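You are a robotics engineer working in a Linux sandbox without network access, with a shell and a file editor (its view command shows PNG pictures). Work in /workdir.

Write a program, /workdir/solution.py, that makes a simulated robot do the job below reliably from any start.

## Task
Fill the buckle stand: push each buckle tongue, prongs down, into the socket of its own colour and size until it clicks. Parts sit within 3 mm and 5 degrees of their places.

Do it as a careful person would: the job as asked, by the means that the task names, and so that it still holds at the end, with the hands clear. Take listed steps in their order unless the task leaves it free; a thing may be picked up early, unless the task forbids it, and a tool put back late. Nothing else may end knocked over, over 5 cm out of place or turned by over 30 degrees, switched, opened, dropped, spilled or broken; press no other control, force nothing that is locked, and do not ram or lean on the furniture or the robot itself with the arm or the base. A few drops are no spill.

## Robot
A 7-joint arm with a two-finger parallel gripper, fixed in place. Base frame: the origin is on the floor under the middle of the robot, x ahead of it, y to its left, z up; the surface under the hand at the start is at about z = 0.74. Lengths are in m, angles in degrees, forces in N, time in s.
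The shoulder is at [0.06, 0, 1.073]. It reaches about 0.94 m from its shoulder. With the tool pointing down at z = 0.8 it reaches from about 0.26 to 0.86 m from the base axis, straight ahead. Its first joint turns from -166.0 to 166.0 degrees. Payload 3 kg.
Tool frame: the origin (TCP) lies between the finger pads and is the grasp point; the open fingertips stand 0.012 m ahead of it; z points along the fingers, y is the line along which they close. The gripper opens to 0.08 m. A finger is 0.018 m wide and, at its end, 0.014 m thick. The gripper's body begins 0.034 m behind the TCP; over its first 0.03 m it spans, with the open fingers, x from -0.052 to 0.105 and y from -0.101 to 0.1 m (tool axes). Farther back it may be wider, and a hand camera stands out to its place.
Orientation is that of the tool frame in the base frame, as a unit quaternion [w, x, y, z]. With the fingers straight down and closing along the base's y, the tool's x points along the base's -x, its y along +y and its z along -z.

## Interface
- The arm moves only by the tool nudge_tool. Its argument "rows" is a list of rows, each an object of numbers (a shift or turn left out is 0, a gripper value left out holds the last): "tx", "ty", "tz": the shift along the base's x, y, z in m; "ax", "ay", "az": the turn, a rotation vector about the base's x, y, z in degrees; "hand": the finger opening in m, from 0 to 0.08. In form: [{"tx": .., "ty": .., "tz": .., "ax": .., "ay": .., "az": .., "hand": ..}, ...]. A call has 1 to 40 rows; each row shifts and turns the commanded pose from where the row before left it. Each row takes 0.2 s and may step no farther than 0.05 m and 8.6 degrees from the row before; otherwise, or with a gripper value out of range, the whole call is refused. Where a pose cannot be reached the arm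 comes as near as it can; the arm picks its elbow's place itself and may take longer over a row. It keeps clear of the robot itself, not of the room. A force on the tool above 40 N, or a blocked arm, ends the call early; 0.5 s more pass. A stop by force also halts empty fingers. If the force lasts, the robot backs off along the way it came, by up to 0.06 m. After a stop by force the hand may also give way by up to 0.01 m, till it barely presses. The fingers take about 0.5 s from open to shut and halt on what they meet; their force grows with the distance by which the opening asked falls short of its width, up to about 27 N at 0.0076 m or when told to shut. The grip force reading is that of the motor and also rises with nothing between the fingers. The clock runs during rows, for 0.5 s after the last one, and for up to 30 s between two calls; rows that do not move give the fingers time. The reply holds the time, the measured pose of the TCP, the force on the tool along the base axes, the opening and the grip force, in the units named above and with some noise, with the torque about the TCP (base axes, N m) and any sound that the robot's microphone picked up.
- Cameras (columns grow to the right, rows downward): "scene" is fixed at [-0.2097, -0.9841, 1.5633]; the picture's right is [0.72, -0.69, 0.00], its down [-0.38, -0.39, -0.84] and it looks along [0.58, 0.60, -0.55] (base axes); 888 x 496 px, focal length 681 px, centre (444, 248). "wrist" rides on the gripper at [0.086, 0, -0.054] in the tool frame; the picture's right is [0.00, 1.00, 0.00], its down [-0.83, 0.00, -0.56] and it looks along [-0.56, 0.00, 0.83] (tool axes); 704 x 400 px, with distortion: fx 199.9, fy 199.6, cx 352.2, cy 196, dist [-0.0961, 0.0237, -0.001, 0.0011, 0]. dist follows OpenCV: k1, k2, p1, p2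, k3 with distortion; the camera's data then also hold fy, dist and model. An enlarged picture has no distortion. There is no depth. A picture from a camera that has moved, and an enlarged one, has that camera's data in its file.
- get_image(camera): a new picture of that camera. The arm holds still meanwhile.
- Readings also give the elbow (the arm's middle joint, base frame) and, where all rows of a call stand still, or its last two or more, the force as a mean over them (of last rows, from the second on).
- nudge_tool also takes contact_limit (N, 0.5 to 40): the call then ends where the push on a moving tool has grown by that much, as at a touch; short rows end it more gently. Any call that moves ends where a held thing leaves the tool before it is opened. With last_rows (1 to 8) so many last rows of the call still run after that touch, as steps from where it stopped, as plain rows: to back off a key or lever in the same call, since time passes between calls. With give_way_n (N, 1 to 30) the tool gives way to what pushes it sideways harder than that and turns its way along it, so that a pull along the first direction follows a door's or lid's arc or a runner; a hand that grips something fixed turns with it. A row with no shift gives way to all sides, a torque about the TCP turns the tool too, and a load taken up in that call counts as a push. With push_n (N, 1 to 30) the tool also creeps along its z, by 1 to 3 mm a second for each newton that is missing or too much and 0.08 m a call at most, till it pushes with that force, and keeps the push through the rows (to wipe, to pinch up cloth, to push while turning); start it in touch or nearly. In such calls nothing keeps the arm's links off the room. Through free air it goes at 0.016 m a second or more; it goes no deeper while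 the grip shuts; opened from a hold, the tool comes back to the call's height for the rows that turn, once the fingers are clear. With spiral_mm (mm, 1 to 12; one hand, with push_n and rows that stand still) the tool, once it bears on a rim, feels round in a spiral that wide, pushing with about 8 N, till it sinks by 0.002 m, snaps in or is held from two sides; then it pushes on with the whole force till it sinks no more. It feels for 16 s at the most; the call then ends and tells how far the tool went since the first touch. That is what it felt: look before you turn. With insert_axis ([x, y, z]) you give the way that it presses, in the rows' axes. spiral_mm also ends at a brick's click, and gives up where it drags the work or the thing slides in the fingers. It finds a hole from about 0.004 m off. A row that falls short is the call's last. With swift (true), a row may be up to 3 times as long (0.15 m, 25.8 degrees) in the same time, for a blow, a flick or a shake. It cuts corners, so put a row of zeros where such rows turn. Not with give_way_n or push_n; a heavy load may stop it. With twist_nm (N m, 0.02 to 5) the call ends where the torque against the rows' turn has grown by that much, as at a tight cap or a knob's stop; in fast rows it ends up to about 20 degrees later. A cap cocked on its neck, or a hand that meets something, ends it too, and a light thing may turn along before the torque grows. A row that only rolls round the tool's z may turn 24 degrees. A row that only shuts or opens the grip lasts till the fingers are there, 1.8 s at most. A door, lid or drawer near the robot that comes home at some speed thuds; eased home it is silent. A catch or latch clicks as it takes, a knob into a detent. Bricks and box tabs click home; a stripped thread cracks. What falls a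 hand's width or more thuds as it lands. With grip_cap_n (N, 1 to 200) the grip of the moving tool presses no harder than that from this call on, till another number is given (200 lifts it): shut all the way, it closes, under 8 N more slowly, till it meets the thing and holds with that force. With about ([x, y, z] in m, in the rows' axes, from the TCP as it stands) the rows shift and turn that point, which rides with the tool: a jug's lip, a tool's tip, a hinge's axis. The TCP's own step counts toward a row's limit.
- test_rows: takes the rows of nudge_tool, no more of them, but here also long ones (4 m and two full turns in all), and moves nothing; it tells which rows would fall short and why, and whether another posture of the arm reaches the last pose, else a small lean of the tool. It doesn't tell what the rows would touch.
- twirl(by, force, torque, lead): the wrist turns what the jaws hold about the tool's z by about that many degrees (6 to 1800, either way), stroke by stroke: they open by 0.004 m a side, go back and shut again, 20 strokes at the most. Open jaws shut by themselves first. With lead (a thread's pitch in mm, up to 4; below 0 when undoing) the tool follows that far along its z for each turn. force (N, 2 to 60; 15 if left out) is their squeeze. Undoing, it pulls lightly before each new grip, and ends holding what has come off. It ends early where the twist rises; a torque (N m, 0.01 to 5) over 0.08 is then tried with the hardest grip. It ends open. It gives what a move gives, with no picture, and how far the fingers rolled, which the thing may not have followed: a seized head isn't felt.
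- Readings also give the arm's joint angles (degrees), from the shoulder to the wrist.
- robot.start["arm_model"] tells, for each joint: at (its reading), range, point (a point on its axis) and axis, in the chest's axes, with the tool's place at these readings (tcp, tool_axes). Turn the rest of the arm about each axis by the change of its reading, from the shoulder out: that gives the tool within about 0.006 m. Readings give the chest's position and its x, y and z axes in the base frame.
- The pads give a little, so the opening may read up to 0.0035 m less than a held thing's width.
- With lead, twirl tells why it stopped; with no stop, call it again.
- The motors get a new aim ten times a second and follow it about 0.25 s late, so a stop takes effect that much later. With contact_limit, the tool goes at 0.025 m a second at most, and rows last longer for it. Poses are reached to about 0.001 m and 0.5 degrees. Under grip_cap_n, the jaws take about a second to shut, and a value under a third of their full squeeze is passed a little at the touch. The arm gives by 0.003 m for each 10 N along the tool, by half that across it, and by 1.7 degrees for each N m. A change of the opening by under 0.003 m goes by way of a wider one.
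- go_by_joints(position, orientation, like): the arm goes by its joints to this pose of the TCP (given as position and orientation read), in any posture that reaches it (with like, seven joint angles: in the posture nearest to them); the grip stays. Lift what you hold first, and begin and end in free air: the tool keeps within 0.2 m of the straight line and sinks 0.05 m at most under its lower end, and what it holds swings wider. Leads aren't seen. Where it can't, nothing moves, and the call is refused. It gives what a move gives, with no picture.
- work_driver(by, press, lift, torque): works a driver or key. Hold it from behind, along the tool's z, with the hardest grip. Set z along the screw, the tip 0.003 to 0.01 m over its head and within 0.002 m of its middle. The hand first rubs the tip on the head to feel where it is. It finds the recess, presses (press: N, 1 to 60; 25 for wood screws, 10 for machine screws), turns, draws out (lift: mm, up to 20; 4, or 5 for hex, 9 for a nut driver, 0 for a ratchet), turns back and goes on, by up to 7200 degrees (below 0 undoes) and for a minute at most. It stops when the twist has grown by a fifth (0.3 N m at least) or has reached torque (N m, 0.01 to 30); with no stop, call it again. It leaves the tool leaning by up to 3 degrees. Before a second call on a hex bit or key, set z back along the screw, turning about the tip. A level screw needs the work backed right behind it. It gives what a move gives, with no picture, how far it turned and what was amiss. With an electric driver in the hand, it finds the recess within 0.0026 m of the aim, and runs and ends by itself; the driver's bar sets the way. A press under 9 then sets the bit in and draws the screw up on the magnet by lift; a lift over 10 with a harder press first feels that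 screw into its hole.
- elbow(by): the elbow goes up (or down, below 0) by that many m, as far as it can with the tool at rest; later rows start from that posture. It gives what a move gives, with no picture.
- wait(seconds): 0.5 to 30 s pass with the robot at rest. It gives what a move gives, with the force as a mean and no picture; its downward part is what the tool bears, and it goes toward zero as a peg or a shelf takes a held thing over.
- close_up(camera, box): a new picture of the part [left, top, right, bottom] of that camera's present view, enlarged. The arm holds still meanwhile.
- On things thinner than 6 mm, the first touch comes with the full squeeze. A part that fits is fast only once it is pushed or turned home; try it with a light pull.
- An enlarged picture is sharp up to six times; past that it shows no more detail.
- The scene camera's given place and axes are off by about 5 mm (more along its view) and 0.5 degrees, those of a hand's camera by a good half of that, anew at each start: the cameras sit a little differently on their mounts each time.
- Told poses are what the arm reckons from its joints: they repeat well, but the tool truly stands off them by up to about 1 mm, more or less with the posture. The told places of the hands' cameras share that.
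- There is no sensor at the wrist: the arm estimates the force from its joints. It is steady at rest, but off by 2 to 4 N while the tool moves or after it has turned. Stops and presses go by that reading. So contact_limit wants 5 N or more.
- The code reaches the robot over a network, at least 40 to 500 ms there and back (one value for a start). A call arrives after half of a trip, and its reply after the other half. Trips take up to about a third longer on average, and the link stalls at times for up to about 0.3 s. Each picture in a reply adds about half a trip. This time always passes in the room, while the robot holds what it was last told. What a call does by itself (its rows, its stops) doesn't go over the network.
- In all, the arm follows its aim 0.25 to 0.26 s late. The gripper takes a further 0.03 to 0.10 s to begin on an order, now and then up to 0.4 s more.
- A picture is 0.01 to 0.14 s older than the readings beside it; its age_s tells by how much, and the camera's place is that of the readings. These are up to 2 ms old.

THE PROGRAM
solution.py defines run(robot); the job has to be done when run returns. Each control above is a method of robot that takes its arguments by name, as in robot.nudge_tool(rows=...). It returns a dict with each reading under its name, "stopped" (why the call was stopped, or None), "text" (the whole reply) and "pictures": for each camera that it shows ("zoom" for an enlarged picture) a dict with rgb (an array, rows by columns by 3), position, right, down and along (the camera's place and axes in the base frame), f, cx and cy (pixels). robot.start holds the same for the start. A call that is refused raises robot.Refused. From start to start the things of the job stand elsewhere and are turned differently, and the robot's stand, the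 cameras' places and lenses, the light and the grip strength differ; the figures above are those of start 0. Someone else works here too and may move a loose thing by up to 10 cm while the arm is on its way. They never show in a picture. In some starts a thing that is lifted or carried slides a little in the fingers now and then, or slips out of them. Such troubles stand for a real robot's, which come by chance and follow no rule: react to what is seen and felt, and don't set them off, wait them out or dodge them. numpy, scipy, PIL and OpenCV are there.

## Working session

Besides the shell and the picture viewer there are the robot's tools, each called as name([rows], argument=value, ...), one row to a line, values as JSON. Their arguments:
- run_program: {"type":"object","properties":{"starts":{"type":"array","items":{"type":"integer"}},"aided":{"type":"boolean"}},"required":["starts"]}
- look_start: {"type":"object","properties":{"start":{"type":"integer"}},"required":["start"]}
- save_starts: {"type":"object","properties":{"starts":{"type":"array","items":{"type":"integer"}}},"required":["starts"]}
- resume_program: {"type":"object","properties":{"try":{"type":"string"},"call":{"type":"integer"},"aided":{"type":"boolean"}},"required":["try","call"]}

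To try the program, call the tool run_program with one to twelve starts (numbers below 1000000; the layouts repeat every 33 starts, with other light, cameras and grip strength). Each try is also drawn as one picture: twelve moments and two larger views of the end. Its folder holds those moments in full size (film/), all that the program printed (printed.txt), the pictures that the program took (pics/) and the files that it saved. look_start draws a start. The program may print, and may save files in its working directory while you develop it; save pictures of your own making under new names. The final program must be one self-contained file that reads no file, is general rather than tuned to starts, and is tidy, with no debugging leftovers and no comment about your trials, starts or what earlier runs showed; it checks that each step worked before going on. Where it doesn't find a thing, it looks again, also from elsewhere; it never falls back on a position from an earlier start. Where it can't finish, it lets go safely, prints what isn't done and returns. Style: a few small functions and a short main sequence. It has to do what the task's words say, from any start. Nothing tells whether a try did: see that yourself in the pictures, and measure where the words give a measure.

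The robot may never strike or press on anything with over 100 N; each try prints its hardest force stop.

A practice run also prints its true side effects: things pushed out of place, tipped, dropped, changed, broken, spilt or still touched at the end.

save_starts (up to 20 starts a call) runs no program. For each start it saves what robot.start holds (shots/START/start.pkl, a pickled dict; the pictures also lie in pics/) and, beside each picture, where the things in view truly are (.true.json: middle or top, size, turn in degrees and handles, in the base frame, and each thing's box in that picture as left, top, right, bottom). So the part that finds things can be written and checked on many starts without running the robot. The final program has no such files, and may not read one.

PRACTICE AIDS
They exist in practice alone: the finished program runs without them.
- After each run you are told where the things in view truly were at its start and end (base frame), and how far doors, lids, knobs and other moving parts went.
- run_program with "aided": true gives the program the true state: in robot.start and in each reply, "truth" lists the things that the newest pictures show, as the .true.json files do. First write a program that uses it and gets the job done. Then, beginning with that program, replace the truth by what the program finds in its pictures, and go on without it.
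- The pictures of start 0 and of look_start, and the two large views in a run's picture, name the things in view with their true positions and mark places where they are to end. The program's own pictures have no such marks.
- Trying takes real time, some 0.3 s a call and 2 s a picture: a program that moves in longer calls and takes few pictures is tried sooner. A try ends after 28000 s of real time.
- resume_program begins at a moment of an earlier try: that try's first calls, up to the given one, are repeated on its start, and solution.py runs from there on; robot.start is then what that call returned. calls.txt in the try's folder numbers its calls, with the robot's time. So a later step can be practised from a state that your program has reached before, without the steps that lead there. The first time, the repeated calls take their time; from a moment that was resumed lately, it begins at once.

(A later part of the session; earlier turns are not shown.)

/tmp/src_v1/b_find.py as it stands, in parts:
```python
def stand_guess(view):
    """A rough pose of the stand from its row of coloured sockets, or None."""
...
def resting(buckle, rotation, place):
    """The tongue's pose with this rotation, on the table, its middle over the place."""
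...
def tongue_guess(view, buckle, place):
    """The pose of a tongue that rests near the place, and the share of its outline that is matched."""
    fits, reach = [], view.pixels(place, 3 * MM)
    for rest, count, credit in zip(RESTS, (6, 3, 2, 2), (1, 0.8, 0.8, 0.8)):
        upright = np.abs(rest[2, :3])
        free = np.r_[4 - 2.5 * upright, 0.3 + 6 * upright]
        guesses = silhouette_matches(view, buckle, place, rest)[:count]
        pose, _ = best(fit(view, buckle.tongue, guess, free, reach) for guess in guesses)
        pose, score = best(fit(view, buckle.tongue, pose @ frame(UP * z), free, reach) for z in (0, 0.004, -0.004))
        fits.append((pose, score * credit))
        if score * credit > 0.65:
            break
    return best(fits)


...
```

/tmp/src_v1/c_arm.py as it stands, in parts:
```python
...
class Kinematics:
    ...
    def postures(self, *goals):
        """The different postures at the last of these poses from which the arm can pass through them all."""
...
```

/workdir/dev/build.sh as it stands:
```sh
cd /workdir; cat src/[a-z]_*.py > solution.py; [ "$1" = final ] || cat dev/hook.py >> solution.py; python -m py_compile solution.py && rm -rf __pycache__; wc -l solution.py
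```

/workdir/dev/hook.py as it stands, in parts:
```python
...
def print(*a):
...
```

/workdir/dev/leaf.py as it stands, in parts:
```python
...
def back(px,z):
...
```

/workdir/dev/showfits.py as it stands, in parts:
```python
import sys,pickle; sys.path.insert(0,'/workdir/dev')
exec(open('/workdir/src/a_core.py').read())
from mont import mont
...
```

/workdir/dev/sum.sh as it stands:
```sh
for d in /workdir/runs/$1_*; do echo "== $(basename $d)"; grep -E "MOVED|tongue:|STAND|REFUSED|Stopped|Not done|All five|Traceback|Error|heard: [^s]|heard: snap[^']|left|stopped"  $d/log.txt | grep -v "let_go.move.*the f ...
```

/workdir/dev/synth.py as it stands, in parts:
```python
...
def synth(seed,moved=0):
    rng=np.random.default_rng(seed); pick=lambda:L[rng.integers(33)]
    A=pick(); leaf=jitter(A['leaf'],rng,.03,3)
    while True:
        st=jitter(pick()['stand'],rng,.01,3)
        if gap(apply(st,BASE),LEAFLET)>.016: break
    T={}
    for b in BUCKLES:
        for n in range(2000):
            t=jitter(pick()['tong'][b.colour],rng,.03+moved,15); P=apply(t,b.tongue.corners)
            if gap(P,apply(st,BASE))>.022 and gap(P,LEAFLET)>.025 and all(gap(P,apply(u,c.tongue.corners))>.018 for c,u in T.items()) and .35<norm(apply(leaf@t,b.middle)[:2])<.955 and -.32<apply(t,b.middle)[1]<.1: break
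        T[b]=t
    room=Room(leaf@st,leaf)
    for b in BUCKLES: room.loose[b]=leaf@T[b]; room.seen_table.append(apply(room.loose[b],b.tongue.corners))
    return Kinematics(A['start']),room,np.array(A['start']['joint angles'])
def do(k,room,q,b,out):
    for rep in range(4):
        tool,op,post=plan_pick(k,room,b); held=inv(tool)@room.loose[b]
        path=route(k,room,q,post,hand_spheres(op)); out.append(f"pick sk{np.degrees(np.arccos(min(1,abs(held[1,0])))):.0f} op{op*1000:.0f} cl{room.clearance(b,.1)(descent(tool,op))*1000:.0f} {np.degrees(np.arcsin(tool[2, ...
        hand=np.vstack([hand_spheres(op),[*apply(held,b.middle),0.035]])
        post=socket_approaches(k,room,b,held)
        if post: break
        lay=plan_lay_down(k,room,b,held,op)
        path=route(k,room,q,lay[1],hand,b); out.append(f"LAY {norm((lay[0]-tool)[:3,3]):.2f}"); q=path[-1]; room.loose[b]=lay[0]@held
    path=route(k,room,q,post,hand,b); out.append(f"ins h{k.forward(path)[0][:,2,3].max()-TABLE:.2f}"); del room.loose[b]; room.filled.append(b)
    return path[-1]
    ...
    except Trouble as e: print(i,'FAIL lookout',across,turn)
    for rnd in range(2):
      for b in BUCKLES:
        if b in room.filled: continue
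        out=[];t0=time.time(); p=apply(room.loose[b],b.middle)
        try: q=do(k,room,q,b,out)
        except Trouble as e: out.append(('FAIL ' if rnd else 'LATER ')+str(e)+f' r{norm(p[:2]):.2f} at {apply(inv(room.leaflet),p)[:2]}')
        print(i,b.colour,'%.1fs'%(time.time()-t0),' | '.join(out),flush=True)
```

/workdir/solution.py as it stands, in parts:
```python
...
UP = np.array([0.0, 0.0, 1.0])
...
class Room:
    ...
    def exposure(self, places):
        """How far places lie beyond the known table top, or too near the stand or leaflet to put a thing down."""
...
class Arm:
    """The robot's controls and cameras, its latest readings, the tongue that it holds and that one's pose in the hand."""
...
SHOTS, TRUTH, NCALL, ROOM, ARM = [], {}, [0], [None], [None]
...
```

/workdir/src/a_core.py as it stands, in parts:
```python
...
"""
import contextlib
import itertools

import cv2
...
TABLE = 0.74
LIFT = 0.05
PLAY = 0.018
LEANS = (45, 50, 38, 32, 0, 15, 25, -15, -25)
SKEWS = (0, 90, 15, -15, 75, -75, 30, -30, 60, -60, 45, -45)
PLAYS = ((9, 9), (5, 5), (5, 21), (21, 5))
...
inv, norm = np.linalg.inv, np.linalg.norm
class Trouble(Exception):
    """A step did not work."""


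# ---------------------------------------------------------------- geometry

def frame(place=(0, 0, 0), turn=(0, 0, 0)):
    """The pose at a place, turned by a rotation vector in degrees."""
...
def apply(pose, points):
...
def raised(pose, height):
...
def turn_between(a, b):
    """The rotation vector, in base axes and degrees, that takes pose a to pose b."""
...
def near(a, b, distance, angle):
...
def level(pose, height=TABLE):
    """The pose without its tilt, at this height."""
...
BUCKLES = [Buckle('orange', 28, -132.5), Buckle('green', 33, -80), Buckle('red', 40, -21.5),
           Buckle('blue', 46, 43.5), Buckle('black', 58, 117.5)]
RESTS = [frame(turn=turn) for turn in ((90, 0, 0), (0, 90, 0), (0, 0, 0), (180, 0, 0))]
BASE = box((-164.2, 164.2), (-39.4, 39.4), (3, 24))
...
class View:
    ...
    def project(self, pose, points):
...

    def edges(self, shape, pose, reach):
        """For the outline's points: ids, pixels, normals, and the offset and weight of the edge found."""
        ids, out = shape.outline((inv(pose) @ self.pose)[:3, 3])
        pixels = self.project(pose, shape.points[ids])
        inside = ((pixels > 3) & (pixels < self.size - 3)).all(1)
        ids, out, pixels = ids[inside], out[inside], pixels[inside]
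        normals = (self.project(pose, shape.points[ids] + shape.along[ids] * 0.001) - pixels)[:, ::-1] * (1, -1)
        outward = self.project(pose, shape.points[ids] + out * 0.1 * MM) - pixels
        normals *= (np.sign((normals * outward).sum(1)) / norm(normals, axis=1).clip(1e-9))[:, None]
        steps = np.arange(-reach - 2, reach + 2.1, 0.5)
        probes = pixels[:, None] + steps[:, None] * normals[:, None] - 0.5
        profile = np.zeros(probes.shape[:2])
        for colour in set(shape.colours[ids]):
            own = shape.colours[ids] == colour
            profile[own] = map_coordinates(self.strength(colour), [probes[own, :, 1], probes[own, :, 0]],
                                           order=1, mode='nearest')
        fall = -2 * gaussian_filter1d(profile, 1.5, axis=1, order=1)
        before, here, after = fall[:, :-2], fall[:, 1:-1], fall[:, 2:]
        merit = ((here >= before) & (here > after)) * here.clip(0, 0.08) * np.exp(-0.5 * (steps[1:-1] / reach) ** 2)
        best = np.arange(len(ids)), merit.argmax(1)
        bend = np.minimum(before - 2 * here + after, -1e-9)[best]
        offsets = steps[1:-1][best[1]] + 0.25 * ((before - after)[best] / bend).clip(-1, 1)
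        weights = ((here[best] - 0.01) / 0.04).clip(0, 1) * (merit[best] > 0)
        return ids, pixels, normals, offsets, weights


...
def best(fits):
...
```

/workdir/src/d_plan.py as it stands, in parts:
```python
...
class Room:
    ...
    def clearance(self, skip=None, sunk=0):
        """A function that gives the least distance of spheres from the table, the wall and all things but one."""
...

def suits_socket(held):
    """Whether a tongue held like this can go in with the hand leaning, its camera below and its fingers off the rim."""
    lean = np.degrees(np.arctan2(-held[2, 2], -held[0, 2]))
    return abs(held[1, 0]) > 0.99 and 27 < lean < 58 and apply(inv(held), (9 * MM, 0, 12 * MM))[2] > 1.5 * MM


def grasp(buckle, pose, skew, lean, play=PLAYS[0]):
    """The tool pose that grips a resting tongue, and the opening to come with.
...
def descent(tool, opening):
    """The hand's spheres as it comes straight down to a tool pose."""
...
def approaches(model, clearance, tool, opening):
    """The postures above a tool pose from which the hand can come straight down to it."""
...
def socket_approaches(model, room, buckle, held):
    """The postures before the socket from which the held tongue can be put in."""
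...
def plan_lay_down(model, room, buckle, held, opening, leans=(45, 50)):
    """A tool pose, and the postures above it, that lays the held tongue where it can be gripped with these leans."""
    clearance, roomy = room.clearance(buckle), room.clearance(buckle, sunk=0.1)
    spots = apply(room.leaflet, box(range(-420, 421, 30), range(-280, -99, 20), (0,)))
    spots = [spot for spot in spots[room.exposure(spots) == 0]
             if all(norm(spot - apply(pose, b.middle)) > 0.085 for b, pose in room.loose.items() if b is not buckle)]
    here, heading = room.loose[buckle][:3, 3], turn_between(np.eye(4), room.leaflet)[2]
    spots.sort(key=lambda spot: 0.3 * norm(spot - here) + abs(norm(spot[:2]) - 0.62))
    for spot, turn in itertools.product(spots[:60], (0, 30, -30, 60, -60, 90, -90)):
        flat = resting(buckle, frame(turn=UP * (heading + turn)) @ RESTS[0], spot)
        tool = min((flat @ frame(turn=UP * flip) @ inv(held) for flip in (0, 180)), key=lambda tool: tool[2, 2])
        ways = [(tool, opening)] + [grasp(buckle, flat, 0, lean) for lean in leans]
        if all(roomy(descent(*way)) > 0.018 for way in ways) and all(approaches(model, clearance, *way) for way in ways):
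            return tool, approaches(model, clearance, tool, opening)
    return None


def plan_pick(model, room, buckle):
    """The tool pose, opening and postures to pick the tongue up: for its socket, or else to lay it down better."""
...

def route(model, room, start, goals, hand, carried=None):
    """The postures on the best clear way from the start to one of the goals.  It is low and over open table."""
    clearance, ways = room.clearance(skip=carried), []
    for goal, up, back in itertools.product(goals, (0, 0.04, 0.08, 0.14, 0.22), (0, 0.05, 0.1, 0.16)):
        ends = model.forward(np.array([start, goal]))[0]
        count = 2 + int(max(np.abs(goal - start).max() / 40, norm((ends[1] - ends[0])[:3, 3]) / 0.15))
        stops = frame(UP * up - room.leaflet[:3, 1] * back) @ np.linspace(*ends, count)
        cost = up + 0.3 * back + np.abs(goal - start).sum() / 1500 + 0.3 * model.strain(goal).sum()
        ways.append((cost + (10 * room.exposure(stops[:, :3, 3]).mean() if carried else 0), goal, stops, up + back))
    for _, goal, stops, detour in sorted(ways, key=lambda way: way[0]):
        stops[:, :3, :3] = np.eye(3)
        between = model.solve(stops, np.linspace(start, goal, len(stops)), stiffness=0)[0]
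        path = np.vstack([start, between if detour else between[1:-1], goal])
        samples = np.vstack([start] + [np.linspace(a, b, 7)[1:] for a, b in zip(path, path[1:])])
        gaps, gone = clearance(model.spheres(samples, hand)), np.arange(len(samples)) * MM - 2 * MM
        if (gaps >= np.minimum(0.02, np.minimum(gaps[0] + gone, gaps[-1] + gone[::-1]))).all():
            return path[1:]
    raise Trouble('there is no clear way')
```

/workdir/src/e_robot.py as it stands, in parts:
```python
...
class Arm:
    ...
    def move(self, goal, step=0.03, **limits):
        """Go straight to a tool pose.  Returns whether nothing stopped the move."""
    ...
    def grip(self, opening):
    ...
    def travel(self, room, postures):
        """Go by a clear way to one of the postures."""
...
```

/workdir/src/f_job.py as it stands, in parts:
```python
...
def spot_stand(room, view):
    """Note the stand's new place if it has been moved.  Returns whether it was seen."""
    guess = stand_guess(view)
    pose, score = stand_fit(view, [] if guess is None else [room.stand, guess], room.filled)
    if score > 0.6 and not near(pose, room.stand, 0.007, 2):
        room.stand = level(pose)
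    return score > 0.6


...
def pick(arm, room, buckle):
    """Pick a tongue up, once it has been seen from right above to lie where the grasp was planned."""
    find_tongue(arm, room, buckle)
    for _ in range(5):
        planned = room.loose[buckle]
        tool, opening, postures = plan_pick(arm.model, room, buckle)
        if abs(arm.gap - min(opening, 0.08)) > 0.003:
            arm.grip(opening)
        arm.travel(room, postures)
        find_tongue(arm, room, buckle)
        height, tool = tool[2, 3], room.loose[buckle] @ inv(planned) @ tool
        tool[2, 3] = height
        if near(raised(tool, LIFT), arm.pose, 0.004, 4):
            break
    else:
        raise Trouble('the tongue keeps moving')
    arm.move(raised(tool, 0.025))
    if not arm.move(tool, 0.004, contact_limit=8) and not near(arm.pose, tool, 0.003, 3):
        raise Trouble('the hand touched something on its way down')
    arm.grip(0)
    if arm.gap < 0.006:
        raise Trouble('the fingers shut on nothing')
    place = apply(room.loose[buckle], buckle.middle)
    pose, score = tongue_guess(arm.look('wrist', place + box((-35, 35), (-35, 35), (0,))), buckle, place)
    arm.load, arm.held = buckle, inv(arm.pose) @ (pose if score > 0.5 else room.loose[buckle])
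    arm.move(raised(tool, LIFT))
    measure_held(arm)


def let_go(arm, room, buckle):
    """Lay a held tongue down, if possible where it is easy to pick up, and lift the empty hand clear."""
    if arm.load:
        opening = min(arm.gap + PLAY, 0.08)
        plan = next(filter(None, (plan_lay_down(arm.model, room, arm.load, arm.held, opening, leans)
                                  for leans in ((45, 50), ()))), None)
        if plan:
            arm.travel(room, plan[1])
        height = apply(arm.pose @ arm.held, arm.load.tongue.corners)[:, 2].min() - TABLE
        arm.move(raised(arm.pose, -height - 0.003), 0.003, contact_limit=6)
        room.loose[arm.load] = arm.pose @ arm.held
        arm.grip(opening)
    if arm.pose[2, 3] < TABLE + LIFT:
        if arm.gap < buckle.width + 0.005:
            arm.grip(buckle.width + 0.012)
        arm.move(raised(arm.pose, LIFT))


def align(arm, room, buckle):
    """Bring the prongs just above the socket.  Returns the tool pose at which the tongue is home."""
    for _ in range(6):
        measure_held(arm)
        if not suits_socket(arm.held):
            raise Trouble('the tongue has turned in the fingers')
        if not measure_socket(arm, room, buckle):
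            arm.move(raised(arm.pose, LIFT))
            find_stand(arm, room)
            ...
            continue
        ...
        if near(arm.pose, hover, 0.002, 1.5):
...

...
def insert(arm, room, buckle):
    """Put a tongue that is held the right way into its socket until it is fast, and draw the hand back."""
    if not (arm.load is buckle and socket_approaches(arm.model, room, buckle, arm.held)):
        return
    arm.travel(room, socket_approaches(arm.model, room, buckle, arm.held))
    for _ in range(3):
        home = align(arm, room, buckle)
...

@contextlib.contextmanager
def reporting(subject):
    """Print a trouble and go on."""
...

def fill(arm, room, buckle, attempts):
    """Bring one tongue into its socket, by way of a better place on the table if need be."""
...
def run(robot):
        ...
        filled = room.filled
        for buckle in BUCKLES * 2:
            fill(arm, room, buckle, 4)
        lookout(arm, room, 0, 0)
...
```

```bash
cd /workdir; cat > dev/why.py <<'E'
exec(open('/workdir/dev/synth.py').read().split("if __name__")[0])
import collections
for i,c in eval(sys.argv[1]):
    k,room,q=synth(i); b=next(b for b in BUCKLES if b.colour==c)
    for o in BUCKLES:
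        if o is not b: room.loose.pop(o)
    pose=room.loose[b]; p=apply(pose,b.middle); cl=room.clearance(b); n=collections.Counter(); ok=[]
    rad=np.degrees(np.arctan2(p[1],p[0]-.06)); pr=np.degrees(np.arctan2(-pose[1,2],-pose[0,2]))
    for skew,side,lean in itertools.product(SKEWS,(0,180),LEANS):
        tool,op=grasp(b,pose,skew+side,lean,PLAYS[1])
        if op>.081: n['wide']+=1; continue
        c0=cl(descent(tool,op))
        r1=len(k.postures(tool)); r2=len(k.postures(tool,raised(tool,LIFT)))
        if r1: ok.append(f'{skew+side}/{lean}:r{r1}{r2} c{c0*1e3:.0f} a{len(approaches(k,cl,tool,op))}')
    print(i,c,f'dist from shoulder {norm(p-k.points[1]):.3f} prongs vs radial {(pr-rad+180)%360-180:.0f}',dict(n),ok)
E
export OMP_NUM_THREADS=1; (python dev/why.py "[(8,'orange'),(12,'blue'),(19,'red'),(20,'red'),(61,'red')]" & python dev/why.py "[(116,'blue'),(148,'red'),(152,'orange'),(196,'red')]"; wait)
python - <<'E'
exec(open('/workdir/dev/synth.py').read().split("if __name__")[0])
R=[]
for i,l in enumerate(L):
    for b in BUCKLES:
        P=l['leaf']@l['tong'][b.colour]; p=apply(P,b.middle); rad=np.degrees(np.arctan2(p[1],p[0]-.06)); pr=np.degrees(np.arctan2(-P[1,2],-P[0,2]))
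        R.append((round(norm(p-(.06,0,1.073)),3),round(norm(p[:2]-(.06,0)),3),i,b.colour,round((pr-rad+180)%360-180)))
print(*sorted(R)[-12:],sep='\n')
E
```

```text
116 blue dist from shoulder 0.970 prongs vs radial -47 {} []
148 red dist from shoulder 0.957 prongs vs radial -29 {} ['0/45:r11 c-34 a0', '0/50:r21 c-39 a0', '15/45:r21 c-26 a0', '15/50:r23 c-29 a0', '15/38:r11 c-21 a0', '30/45:r11 c-19 a0', '30/50:r11 c-18 a0', '30/38:r11 c-21 a0']
152 orange dist from shoulder 0.970 prongs vs radial 51 {} []
196 red dist from shoulder 0.952 prongs vs radial -8 {} ['0/45:r22 c-40 a0', '0/50:r33 c-40 a0', '0/38:r21 c-42 a0', '0/32:r11 c-37 a0', '15/45:r11 c-36 a0', '15/50:r22 c-37 a0', '15/38:r11 c-34 a0', '15/32:r11 c-31 a0', '-15/45:r22 c-44 a0', '-15/50:r23 c-47 a0', '-15/38:r21 c-44 a0', '30/45:r22 c-18 a0', '30/50:r11 c-17 a0', '30/38:r11 c-20 a0', '-30/50:r11 c-59 a0']
8 orange dist from shoulder 0.953 prongs vs radial 65 {} []
12 blue dist from shoulder 0.941 prongs vs radial 27 {} ['0/45:r11 c-15 a0', '0/50:r11 c-20 a0', '0/38:r22 c-16 a0', '0/32:r11 c-17 a0', '15/45:r11 c-23 a0', '15/50:r11 c-26 a0', '-15/45:r33 c-11 a0', '-15/50:r22 c-17 a0', '-15/38:r11 c-2 a0', '-15/32:r11 c3 a1', '-15/25:r11 c-0 a0', '165/-25:r11 c-16 a0', '-30/45:r12 c-11 a0', '-30/50:r23 c-17 a0', '-30/38:r11 c-2 a0', '-30/32:r11 c5 a1', '-30/25:r11 c5 a1', '150/-25:r11 c-9 a0', '-60/45:r11 c-13 a0', '-60/50:r21 c-20 a0', '-45/45:r22 c-0 a0', '-45/50:r23 c-5 a0', '-45/38:r11 c2 a1']
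19 red dist from shoulder 0.974 prongs vs radial 3 {} []
20 red dist from shoulder 1.005 prongs vs radial 17 {} []
61 red dist from shoulder 0.938 prongs vs radial -3 {} ['0/45:r12 c-19 a0', '0/50:r33 c-25 a0', '0/38:r11 c-13 a0', '0/32:r11 c-8 a0', '0/25:r11 c-3 a0', '180/-25:r11 c-3 a0', '15/45:r22 c-29 a0', '15/50:r22 c-29 a0', '15/38:r11 c-24 a0', '15/32:r11 c-20 a0', '15/25:r11 c-14 a0', '195/-25:r11 c-14 a0', '-15/45:r32 c-19 a0', '-15/50:r33 c-25 a0', '-15/38:r32 c-10 a0', '-15/32:r11 c-1 a0', '-15/25:r11 c5 a1', '165/-25:r11 c-1 a0', '30/45:r11 c-8 a0', '30/50:r11 c-5 a0', '30/38:r22 c-14 a0', '30/32:r11 c-19 a0', '-30/45:r22 c-14 a0', '-30/50:r32 c-21 a0', '-30/38:r11 c-7 a0', '-30/32:r21 c-5 a0']
(np.float64(0.885), np.float64(0.822), 17, 'red', -5)
(np.float64(0.889), np.float64(0.827), 21, 'red', 27)
(np.float64(0.889), np.float64(0.827), 27, 'orange', 89)
(np.float64(0.891), np.float64(0.829), 2, 'red', -8)
(np.float64(0.902), np.float64(0.841), 16, 'red', 37)
(np.float64(0.922), np.float64(0.862), 5, 'blue', -34)
(np.float64(0.925), np.float64(0.866), 31, 'red', 48)
(np.float64(0.929), np.float64(0.87), 30, 'red', 1)
(np.float64(0.932), np.float64(0.873), 1, 'orange', 63)
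(np.float64(0.934), np.float64(0.875), 32, 'red', -15)
(np.float64(0.935), np.float64(0.876), 18, 'red', 15)
(np.float64(0.945), np.float64(0.887), 6, 'red', 36)
```

```bash
cd /workdir; cat > /tmp/why2.py <<'E'
exec(open('/workdir/dev/synth.py').read().split("if __name__")[0])
for i,c in [(12,'blue'),(61,'red')]:
    k,room,q=synth(i); b=next(b for b in BUCKLES if b.colour==c)
    for o in BUCKLES:
        if o is not b: room.loose.pop(o); room.filled.append(o)
    pose=room.loose[b]; cl=room.clearance(b)
    for skew,side,lean,play in itertools.product(SKEWS,(0,180),LEANS,PLAYS):
        tool,op=grasp(b,pose,skew+side,lean,play)
        if approaches(k,cl,tool,op):
            held=inv(tool)@pose
            print(i,skew+side,lean,play,round(cl(descent(tool,op))*1e3),suits_socket(held),bool(socket_approaches(k,room,b,held)),bool(plan_lay_down(k,room,b,held,op)))
    print(i,inv(room.leaflet)@room.stand)
E
OMP_NUM_THREADS=1 python /tmp/why2.py
```

```text
12 [[ 0.998 -0.07  -0.    -0.111]
 [ 0.07   0.998  0.    -0.087]
 [ 0.    -0.     1.     0.   ]
 [ 0.     0.     0.     1.   ]]
61 [[-1.     0.017 -0.     0.036]
 [-0.017 -1.     0.    -0.067]
 [-0.    -0.     1.     0.   ]
 [ 0.     0.     0.     1.   ]]
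```

```bash
cd /workdir; cp -r src /tmp/src_v2; cat > /tmp/sub.py <<'E'
def sub(f,a,b):
    f='/workdir/src/'+f; s=open(f).read(); assert s.count(a)==1,(f,a,s.count(a)); open(f,'w').write(s.replace(a,b))
E
python - <<'E'
exec(open('/tmp/sub.py').read())
sub('a_core.py','import contextlib\n','import contextlib\nimport copy\n')
sub('a_core.py','''    def edges(self, shape, pose, reach):''','''    def shows(self, pose, points):
        """The share of the points that lie within the picture."""
        pixels = self.project(pose, points)
        return ((pixels > 0) & (pixels < self.size)).all(1).mean()

    def edges(self, shape, pose, reach):''')
sub('b_find.py','''        fits.append((pose, score * credit))
        if score * credit > 0.65:
            break
''','''        fits.append((pose, score * credit * view.shows(pose, buckle.tongue.corners) ** 0.3))
        if best(fits)[1] > 0.65:
            break
''')
sub('f_job.py','''    if score > 0.6 and not near(pose, room.stand, 0.007, 2):
        room.stand = level(pose)
    return score > 0.6
''','''    seen = score > 0.6 and view.shows(pose, BASE) == 1
    if seen and not near(pose, room.stand, 0.007, 2):
        room.stand = level(pose)
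    return seen
''')
sub('f_job.py','''Returns whether it was seen."""
    guess = stand_guess(view)''','''Returns whether all of it was seen."""
    guess = stand_guess(view)''')
sub('f_job.py','''        if near(raised(tool, LIFT), arm.pose, 0.004, 4):
''','''        if near(raised(tool, LIFT), arm.pose, 0.004, 4) and room.clearance(buckle)(descent(tool, opening)) > -0.002:
''')
sub('d_plan.py','''def suits_socket(held):
    """Whether a tongue held like this can go in with the hand leaning, its camera below and its fingers off the rim."""
    lean = np.degrees(np.arctan2(-held[2, 2], -held[0, 2]))
    return abs(held[1, 0]) > 0.99 and 27 < lean < 58 and''','''def lean_of(held):
    """How far the hand leans when the tongue that it holds like this lies flat."""
    return np.degrees(np.arctan2(-held[2, 2], -held[0, 2]))


def suits_socket(held):
    """Whether a tongue held like this can go in with the hand leaning, its camera below and its fingers off the rim."""
    return abs(held[1, 0]) > 0.99 and 27 < lean_of(held) < 68 and''')
sub('d_plan.py','''    here, heading = room.loose[buckle][:3, 3], turn_between(np.eye(4), room.leaflet)[2]
''','''    here, heading = room.loose[buckle][:3, 3], turn_between(np.eye(4), room.leaflet)[2]
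    held = frame(turn=(0, max(0, lean_of(held) - 50), 0)) @ held  # a tongue that has sagged is set down on its prongs
''')
sub('d_plan.py','''def route(model''','''def hemmed_in(model, room, buckle):
    """Whether the tongues before this one, once in their sockets, would keep the hand from it."""
    later = copy.copy(room)
    later.filled = BUCKLES[:BUCKLES.index(buckle)]
    later.loose = {b: pose for b, pose in room.loose.items() if b not in later.filled}
    try:
        return buckle in later.loose and not plan_pick(model, later, buckle)
    except Trouble:
        return True


def route(model''')
sub('f_job.py','''        for buckle in BUCKLES * 2:
''','''        for buckle in [b for b in BUCKLES if hemmed_in(arm.model, room, b)] + BUCKLES * 2:
''')
sub('f_job.py','''def let_go(arm, room, buckle):
    """Lay a held tongue down, if possible where it is easy to pick up, and lift the empty hand clear."""
    if arm.load:
        opening = min(arm.gap + PLAY, 0.08)
        plan = next(filter(None, (plan_lay_down(arm.model, room, arm.load, arm.held, opening, leans)
                                  for leans in ((45, 50), ()))), None)
        if plan:
            arm.travel(room, plan[1])
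        height''','''def let_go(arm, room, buckle):
    """Lay a held tongue down, if possible where it is easy to pick up, and lift the empty hand clear."""
    opening = min(arm.gap + PLAY, 0.08)
    for leans in ((45, 50), ()) if arm.load else ():
        with contextlib.suppress(Trouble):
            arm.travel(room, plan_lay_down(arm.model, room, buckle, arm.held, opening, leans))
            break
    if arm.load:
        height''')
sub('d_plan.py','''    """A tool pose, and the postures above it, that lays the held tongue where it can be gripped with these leans."""''','''    """The postures above a place to lay the held tongue, where it can be gripped again with these leans."""''')
sub('d_plan.py','''            return tool, approaches(model, clearance, tool, opening)
    return None
''','''            return approaches(model, clearance, tool, opening)
    return []
''')
E
python - <<'E'
exec(open('/workdir/dev/common.py').read())
b=BUCKLES[2]; flat=resting(b,RESTS[0],np.array([.5,0,.74])); tool,_=grasp(b,flat,0,45)
if not suits_socket(inv(tool)@flat): tool,_=grasp(b,flat,180,45)
held=inv(tool)@flat; print(lean_of(held),lean_of(frame(turn=(0,10,0))@held))
E
```

```text
45.0 35.0
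```

```bash
cd /workdir; python - <<'E'
exec(open('/tmp/sub.py').read())
s=open('/workdir/src/f_job.py').read()
a=s.index('def let_go'); b=s.index('def align')
s=s[:a]+'''def lay_down(arm, room, buckle):
    """Lay the held tongue on the table, if possible where it is easy to pick up again."""
    opening = min(arm.gap + PLAY, 0.08)
    with reporting(f'Laying the {buckle.colour} tongue down'):
        arm.travel(room, plan_lay_down(arm.model, room, buckle, arm.held, opening)
                   or plan_lay_down(arm.model, room, buckle, arm.held, opening, leans=()))
    if arm.load:
        height = apply(arm.pose @ arm.held, buckle.tongue.corners)[:, 2].min() - TABLE
        arm.move(raised(arm.pose, -height - 0.003), 0.003, contact_limit=6)
        room.loose[buckle] = arm.pose @ arm.held
        arm.grip(opening)


def let_go(arm, room, buckle):
    """Put down what is still held, and lift the empty hand off the table."""
    if arm.load:
        lay_down(arm, room, buckle)
    if arm.pose[2, 3] < TABLE + LIFT:
        if arm.gap < buckle.width + 0.005:
            arm.grip(buckle.width + 0.012)
        arm.move(raised(arm.pose, LIFT))


'''+s[b:]
a=s.index('@contextlib.contextmanager'); b=s.index('def fill')
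rep=s[a:b]; s=s[:a]+s[b:]
a=s.index('def fill'); b=s.index('def run')
s=s[:a]+'''def fill(arm, room, buckle):
    """Bring one tongue into its socket, by way of a better place on the table if need be."""
    for _ in range(4):
        if buckle in room.filled:
            return
        with reporting(f'The {buckle.colour} tongue'):
            pick(arm, room, buckle)
            postures = socket_approaches(arm.model, room, buckle, arm.held)
            if postures:
                arm.travel(room, postures)
                insert(arm, room, buckle)
        with reporting(f'The {buckle.colour} tongue'):
            let_go(arm, room, buckle)


'''+s[b:]
open('/workdir/src/f_job.py','w').write(s)
sub('f_job.py','''    """Put a tongue that is held the right way into its socket until it is fast, and draw the hand back."""
    if not (arm.load is buckle and socket_approaches(arm.model, room, buckle, arm.held)):
        return
    arm.travel(room, socket_approaches(arm.model, room, buckle, arm.held))
''','''    """Put the held tongue into its socket until it is fast, and draw the hand back."""
''')
sub('f_job.py','fill(arm, room, buckle, 4)','fill(arm, room, buckle)')
sub('a_core.py','''    """A step did not work."""

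''','''    """A step did not work."""


'''+rep.rstrip('\n')+'\n\n')
E
sed -i 's/path=route(k,room,q,lay\[1\],hand,b); out.append(f"LAY {norm((lay\[0\]-tool)\[:3,3\]):.2f}"); q=path\[-1\]; room.loose\[b\]=lay\[0\]@held/path=route(k,room,q,lay,hand,b); out.append("LAY"); q=path[-1]; room.loose[b]=raised(k.forward(q[None])[0][0],-LIFT)@held/; s/    for rnd in range(2):/    for rnd,bs in enumerate(([b for b in BUCKLES if hemmed_in(k,room,b)],BUCKLES,BUCKLES)):/; s/      for b in BUCKLES:\n        if b in room.filled/X/' dev/synth.py
python - <<'E'
s=open('/workdir/dev/synth.py').read()
s=s.replace("      for b in BUCKLES:\n        if b in room.filled","      for b in bs:\n        if b in room.filled").replace("('FAIL ' if rnd else 'LATER ')","('FAIL ' if rnd==2 else 'LATER ')").replace("out=[];t0","out=['FIRST']*(rnd==0);t0").replace(".35<norm(apply(leaf@t,b.middle)[:2])<.955",".35<norm(apply(leaf@t,b.middle)[:2]) and norm(apply(leaf@t,b.middle)-(.06,0,1.073))<.947")
open('/workdir/dev/synth.py','w').write(s)
E
sed -i 's/"MOVED|tongue:/"MOVED|INJECT|tongue:|down:/' dev/sum.sh
cat > dev/st.sh <<'E'
cd /workdir; export OMP_NUM_THREADS=1 OPENBLAS_NUM_THREADS=1; (python dev/synth.py "range($1,$2,2)" > /tmp/s0.txt 2>&1 & python dev/synth.py "range($1+1,$2,2)" > /tmp/s1.txt 2>&1; wait); cat /tmp/s0.txt /tmp/s1.txt > /tmp/s.txt; wc -l /tmp/s.txt; grep -c LAY /tmp/s.txt; grep -E "FAIL|LATER|FIRST|Error|line" /tmp/s.txt | sort -n -s | head -60
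E
bash dev/st.sh 0 160
```

```text
Still running in the background as job /tmp/bash_jobs.1000/98d2b1668b4b (pid 5057).
```

```bash
J=/tmp/bash_jobs.1000/98d2b1668b4b; cat $J/rc 2>/dev/null; cat $J/stdout $J/stderr; tail -n2 /tmp/s0.txt /tmp/s1.txt
```

```text
0
800 /tmp/s.txt
81
12 blue 3.8s FIRST | pick sk30 op73 cl9 25 | LAY | pick sk0 op63 cl27 45 | ins h0.14
61 red 3.7s FIRST | pick sk15 op62 cl8 25 | LAY | pick sk0 op57 cl54 45 | ins h0.14
==> /tmp/s0.txt <==
158 blue 0.7s pick sk0 op63 cl106 45 | ins h0.14
158 black 0.6s pick sk0 op75 cl90 45 | ins h0.16

==> /tmp/s1.txt <==
159 blue 0.8s pick sk0 op63 cl36 45 | ins h0.18
159 black 0.6s pick sk0 op75 cl106 45 | ins h0.16
```

```bash
cd /workdir; cat > dev/inject.py <<'E'


# ======== injected troubles
_swing, _pp, _travel = Arm.swing, plan_pick, Arm.travel
RNG=[None]; DONE=set()
def rng(arm):
    if RNG[0] is None: RNG[0]=np.random.default_rng(int(abs(arm.robot.start['pictures']['scene']['position'][0])*1e5)+SEED)
    return RNG[0]
def swing(self, joints, halvings=2):
    b=self.load
    if b and ('drop',b) not in DONE and rng(self).random()<P_DROP:
        DONE.add(('drop',b)); T=self.pose@self.held
        print(f"   INJECT drop {b.colour} at leaflet {apply(inv(ROOM[0].leaflet),T[:3,3]).round(3)} stand {apply(inv(ROOM[0].stand),T[:3,3]).round(3)}")
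        self.robot.nudge_tool(rows=[{'hand':min(.08,self.gap+.008)}]); r=self.robot.nudge_tool(rows=[{'hand':0}]); print('   INJECT',r['text'].partition('heard:')[2],r['finger_gap'])
    return _swing(self, joints, halvings)
Arm.swing=swing
def plan_pick(model, room, b):
    arm=ARM[0]
    if room is ROOM[0] and ('move',b) not in DONE:
        DONE.add(('move',b))
        if rng(arm).random()<P_MOVE:
            for _ in range(50):
                a=rng(arm).uniform(0,7); d=rng(arm).uniform(.03,.1); c=room.loose[b][:3,3]
                T=frame(c+d*np.array([np.cos(a),np.sin(a),0]),UP*rng(arm).uniform(-30,30))@frame(-c)@room.loose[b]
                if room.exposure(T[None,:3,3])[0]<.02 and norm(T[:2,3])<.85: print(f"   INJECT belief {b.colour} {d:.3f}"); room.loose[b]=T; break
    return _pp(model, room, b)
_sa=socket_approaches
def socket_approaches(model, room, b, held):
    arm=ARM[0]
    if arm.load and ('stand',b) not in DONE and sys._getframe(1).f_code.co_name=='fill':
        DONE.add(('stand',b))
        if rng(arm).random()<P_STAND:
            d=(rng(arm).uniform(-.08,.08),rng(arm).uniform(-.04,0)*np.sign(room.stand[:3,1]@room.leaflet[:3,1]),0); a=rng(arm).uniform(-6,6)
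            print(f"   INJECT stand belief {np.round(d,3)} {a:.0f}"); room.stand=room.stand@frame(d,UP*a)
    return _sa(model, room, b, held)
E
bash dev/build.sh; cat dev/inject.py >> solution.py; echo "SEED,P_DROP,P_MOVE,P_STAND=0,0.15,0.5,0.25" >> solution.py
```

```text
1080 solution.py
```

run_program(starts=[0,3,5,7,9,13,17,22], aided=true)

```text
start 0: the program ran to its end; ended at 489 s after 347 calls; force stops 0; side effects: none; picture: runs/021_start0/film.png
truly, at the start (base frame, m): buckle stand middle [0.623, -0.315, 0.781], turned -91.0 degrees; orange buckle tongue middle [0.512, -0.464, 0.746], turned -72.0 degrees; green buckle tongue middle [0.586, 0.046, 0.746], turned -103.0 degrees; red buckle tongue middle [0.592, -0.586, 0.747], turned -121.0 degrees; blue buckle tongue middle [0.713, 0.017, 0.747], turned -51.0 degrees; black buckle tongue middle [0.476, -0.325, 0.748], turned -103.0 degrees
truly, at the end (base frame, m): buckle stand middle [0.622, -0.315, 0.781], turned -91.0 degrees; orange buckle tongue middle [0.624, -0.182, 0.805], turned 89.0 degrees; green buckle tongue middle [0.624, -0.235, 0.807], turned 89.0 degrees; red buckle tongue middle [0.623, -0.293, 0.81], turned -91.0 degrees; blue buckle tongue middle [0.622, -0.358, 0.812], turned -91.0 degrees; black buckle tongue middle [0.621, -0.432, 0.817], turned 89.0 degrees; leaflet middle [0.79, -0.363, 0.873], turned -91.0 degrees
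The orange tongue: the fingers shut on nothing
The green tongue: it has slipped out of the fingers
The red tongue: it has slipped out of the fingers
The blue tongue: it has slipped out of the fingers
The black tongue: the hand touched something on its way down
The black tongue: it has slipped out of the fingers
All five tongues are home.

start 3: the program ran to its end; ended at 561 s after 390 calls; force stops 0; side effects: none; picture: runs/021_start3/film.png
truly, at the start (base frame, m): buckle stand middle [0.692, -0.085, 0.781], turned 101.0 degrees; orange buckle tongue middle [0.478, -0.401, 0.746], turned -63.0 degrees; green buckle tongue middle [0.557, 0.016, 0.746], turned -81.0 degrees; red buckle tongue middle [0.687, -0.5, 0.747], turned -149.0 degrees; blue buckle tongue middle [0.702, 0.141, 0.747], turned -76.0 degrees; black buckle tongue middle [0.559, -0.23, 0.748], turned -76.0 degrees
truly, at the end (base frame, m): buckle stand middle [0.692, -0.085, 0.781], turned 101.0 degrees; orange buckle tongue middle [0.716, -0.216, 0.805], turned 100.0 degrees; green buckle tongue middle [0.706, -0.165, 0.807], turned 101.0 degrees; red buckle tongue middle [0.696, -0.107, 0.81], turned 101.0 degrees; blue buckle tongue middle [0.684, -0.043, 0.812], turned 100.0 degrees; black buckle tongue middle [0.67, 0.03, 0.817], turned 101.0 degrees; leaflet middle [0.879, -0.18, 0.873], turned -90.0 degrees
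The orange tongue: it has slipped out of the fingers
The green tongue: the hand touched something on its way down
The blue tongue: the fingers shut on nothing
The blue tongue: it cannot be made out in the hand
The blue tongue: it has slipped out of the fingers
Laying the blue tongue down: there is no clear way
The black tongue: the hand touched something on its way down
The black tongue: it has slipped out of the fingers
All five tongues are home.

start 5: the program ran to its end; ended at 362 s after 326 calls; force stops 0; side effects: none; picture: runs/021_start5/film.png
truly, at the start (base frame, m): buckle stand middle [0.579, 0.446, 0.781], turned -47.0 degrees; orange buckle tongue middle [0.774, 0.225, 0.746], turned 11.0 degrees; green buckle tongue middle [0.378, 0.555, 0.746], turned -89.0 degrees; red buckle tongue middle [0.662, 0.215, 0.747], turned -53.0 degrees; blue buckle tongue middle [0.504, 0.739, 0.747], turned -65.0 degrees; black buckle tongue middle [0.531, 0.299, 0.748], turned -73.0 degrees
truly, at the end (base frame, m): buckle stand middle [0.579, 0.446, 0.781], turned -47.0 degrees; orange buckle tongue middle [0.489, 0.544, 0.805], turned -47.0 degrees; green buckle tongue middle [0.525, 0.505, 0.807], turned 132.0 degrees; red buckle tongue middle [0.564, 0.462, 0.81], turned 132.0 degrees; blue buckle tongue middle [0.608, 0.414, 0.812], turned 133.0 degrees; black buckle tongue middle [0.658, 0.36, 0.817], turned 133.0 degrees; leaflet middle [0.771, 0.499, 0.873], turned -45.0 degrees
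The orange tongue: the fingers shut on nothing
The orange tongue: it has slipped out of the fingers
The green tongue: it has slipped out of the fingers
The red tongue: the hand touched something on its way down
The blue tongue: the fingers shut on nothing
The black tongue: it has slipped out of the fingers
All five tongues are home.

start 7: the program ran to its end; ended at 634 s after 399 calls; force stops 0; side effects: none; picture: runs/021_start7/film.png
truly, at the start (base frame, m): buckle stand middle [0.439, 0.518, 0.781], turned -32.0 degrees; orange buckle tongue middle [0.593, 0.299, 0.746], turned -38.0 degrees; green buckle tongue middle [0.184, 0.543, 0.746], turned -49.0 degrees; red buckle tongue middle [0.728, 0.433, 0.747], turned -54.0 degrees; blue buckle tongue middle [0.16, 0.76, 0.747], turned -11.0 degrees; black buckle tongue middle [0.308, 0.42, 0.748], turned -71.0 degrees; leaflet middle [0.572, 0.671, 0.873], turned -45.0 degrees
truly, at the end (base frame, m): buckle stand middle [0.439, 0.518, 0.781], turned -32.0 degrees; orange buckle tongue middle [0.327, 0.589, 0.805], turned 148.0 degrees; green buckle tongue middle [0.371, 0.561, 0.807], turned 147.0 degrees; red buckle tongue middle [0.421, 0.53, 0.81], turned -32.0 degrees; blue buckle tongue middle [0.476, 0.495, 0.812], turned 148.0 degrees; black buckle tongue middle [0.538, 0.456, 0.817], turned 147.0 degrees; leaflet middle [0.572, 0.671, 0.873], turned -45.0 degrees
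The green tongue: it has slipped out of the fingers
The red tongue: it has slipped out of the fingers
The blue tongue: it has slipped out of the fingers
The blue tongue: the hand cannot get at the tongue
The blue tongue: the hand cannot get at the tongue
The blue tongue: the hand cannot get at the tongue
The black tongue: it has slipped out of the fingers
All five tongues are home.

start 9: the program ran to its end; ended at 353 s after 305 calls; force stops 0; side effects: none; picture: runs/021_start9/film.png
truly, at the start (base frame, m): buckle stand middle [0.59, 0.222, 0.781], turned -38.0 degrees; orange buckle tongue middle [0.658, -0.113, 0.746], turned -28.0 degrees; green buckle tongue middle [0.253, 0.308, 0.746], turned -42.0 degrees; red buckle tongue middle [0.787, 0.012, 0.747], turned -42.0 degrees; blue buckle tongue middle [0.468, 0.503, 0.747], turned -9.0 degrees; black buckle tongue middle [0.535, 0.104, 0.748], turned -71.0 degrees
truly, at the end (base frame, m): buckle stand middle [0.589, 0.222, 0.781], turned -38.0 degrees; orange buckle tongue middle [0.485, 0.304, 0.805], turned 142.0 degrees; green buckle tongue middle [0.526, 0.272, 0.807], turned 141.0 degrees; red buckle tongue middle [0.572, 0.235, 0.81], turned -39.0 degrees; blue buckle tongue middle [0.623, 0.195, 0.812], turned 141.0 degrees; black buckle tongue middle [0.681, 0.149, 0.817], turned 141.0 degrees; leaflet middle [0.767, 0.309, 0.873], turned -42.0 degrees
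The red tongue: it has slipped out of the fingers
The blue tongue: it has slipped out of the fingers
All five tongues are home.

start 13: the program ran to its end; ended at 362 s after 310 calls; force stops 0; side effects: none; picture: runs/021_start13/film.png
truly, at the start (base frame, m): buckle stand middle [0.719, 0.207, 0.781], turned 138.0 degrees; orange buckle tongue middle [0.798, -0.062, 0.746], turned -29.0 degrees; green buckle tongue middle [0.395, 0.324, 0.746], turned -64.0 degrees; red buckle tongue middle [0.864, -0.023, 0.747], turned -43.0 degrees; blue buckle tongue middle [0.461, 0.534, 0.747], turned -47.0 degrees; black buckle tongue middle [0.502, 0.259, 0.748], turned -30.0 degrees
truly, at the end (base frame, m): buckle stand middle [0.719, 0.207, 0.781], turned 138.0 degrees; orange buckle tongue middle [0.818, 0.117, 0.805], turned 138.0 degrees; green buckle tongue middle [0.779, 0.153, 0.807], turned 138.0 degrees; red buckle tongue middle [0.736, 0.192, 0.81], turned 138.0 degrees; blue buckle tongue middle [0.687, 0.236, 0.812], turned 138.0 degrees; black buckle tongue middle [0.633, 0.285, 0.817], turned 138.0 degrees; leaflet middle [0.823, 0.343, 0.873], turned -45.0 degrees
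The orange tongue: it has slipped out of the fingers
The green tongue: the fingers shut on nothing
The red tongue: the fingers shut on nothing
The red tongue: it has slipped out of the fingers
The blue tongue: it has slipped out of the fingers
All five tongues are home.

start 17: the program ran to its end; ended at 444 s after 287 calls; force stops 0; side effects: none; picture: runs/021_start17/film.png
truly, at the start (base frame, m): buckle stand middle [0.77, -0.185, 0.781], turned -99.0 degrees; orange buckle tongue middle [0.657, -0.551, 0.746], turned -56.0 degrees; green buckle tongue middle [0.598, 0.072, 0.746], turned -88.0 degrees; red buckle tongue middle [0.75, -0.447, 0.747], turned -128.0 degrees; blue buckle tongue middle [0.832, 0.047, 0.747], turned -71.0 degrees; black buckle tongue middle [0.635, -0.164, 0.748], turned -62.0 degrees
truly, at the end (base frame, m): buckle stand middle [0.77, -0.185, 0.781], turned -99.0 degrees; orange buckle tongue middle [0.79, -0.054, 0.805], turned 81.0 degrees; green buckle tongue middle [0.782, -0.106, 0.807], turned 82.0 degrees; red buckle tongue middle [0.773, -0.164, 0.81], turned 82.0 degrees; blue buckle tongue middle [0.764, -0.228, 0.812], turned 82.0 degrees; black buckle tongue middle [0.753, -0.301, 0.817], turned 82.0 degrees; leaflet middle [0.959, -0.265, 0.873], turned -92.0 degrees
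The green tongue: it has slipped out of the fingers
The blue tongue: the fingers shut on nothing
All five tongues are home.

start 22: the program ran to its end; ended at 462 s after 370 calls; force stops 0; side effects: none; picture: runs/021_start22/film.png
truly, at the start (base frame, m): buckle stand middle [0.397, -0.592, 0.781], turned -131.0 degrees; orange buckle tongue middle [0.084, -0.745, 0.746], turned -104.0 degrees; green buckle tongue middle [0.473, -0.353, 0.746], turned -158.0 degrees; red buckle tongue middle [0.193, -0.708, 0.747], turned -166.0 degrees; blue buckle tongue middle [0.672, -0.478, 0.747], turned -94.0 degrees; black buckle tongue middle [0.219, -0.578, 0.748], turned -128.0 degrees
truly, at the end (base frame, m): buckle stand middle [0.397, -0.592, 0.781], turned -131.0 degrees; orange buckle tongue middle [0.485, -0.492, 0.805], turned 49.0 degrees; green buckle tongue middle [0.45, -0.531, 0.807], turned 49.0 degrees; red buckle tongue middle [0.412, -0.575, 0.81], turned 49.0 degrees; blue buckle tongue middle [0.369, -0.624, 0.812], turned 48.0 degrees; black buckle tongue middle [0.32, -0.679, 0.817], turned 49.0 degrees; leaflet middle [0.459, -0.787, 0.873], turned -135.0 degrees
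The orange tongue: it has slipped out of the fingers
The red tongue: the fingers shut on nothing
The red tongue: it has slipped out of the fingers
The blue tongue: the hand touched something on its way down
The blue tongue: it has slipped out of the fingers
The blue tongue: the hand touched something on its way down
The blue tongue: the hand touched something on its way down
The black tongue: the fingers shut on nothing
The black tongue: it has slipped out of the fingers
All five tongues are home.
```

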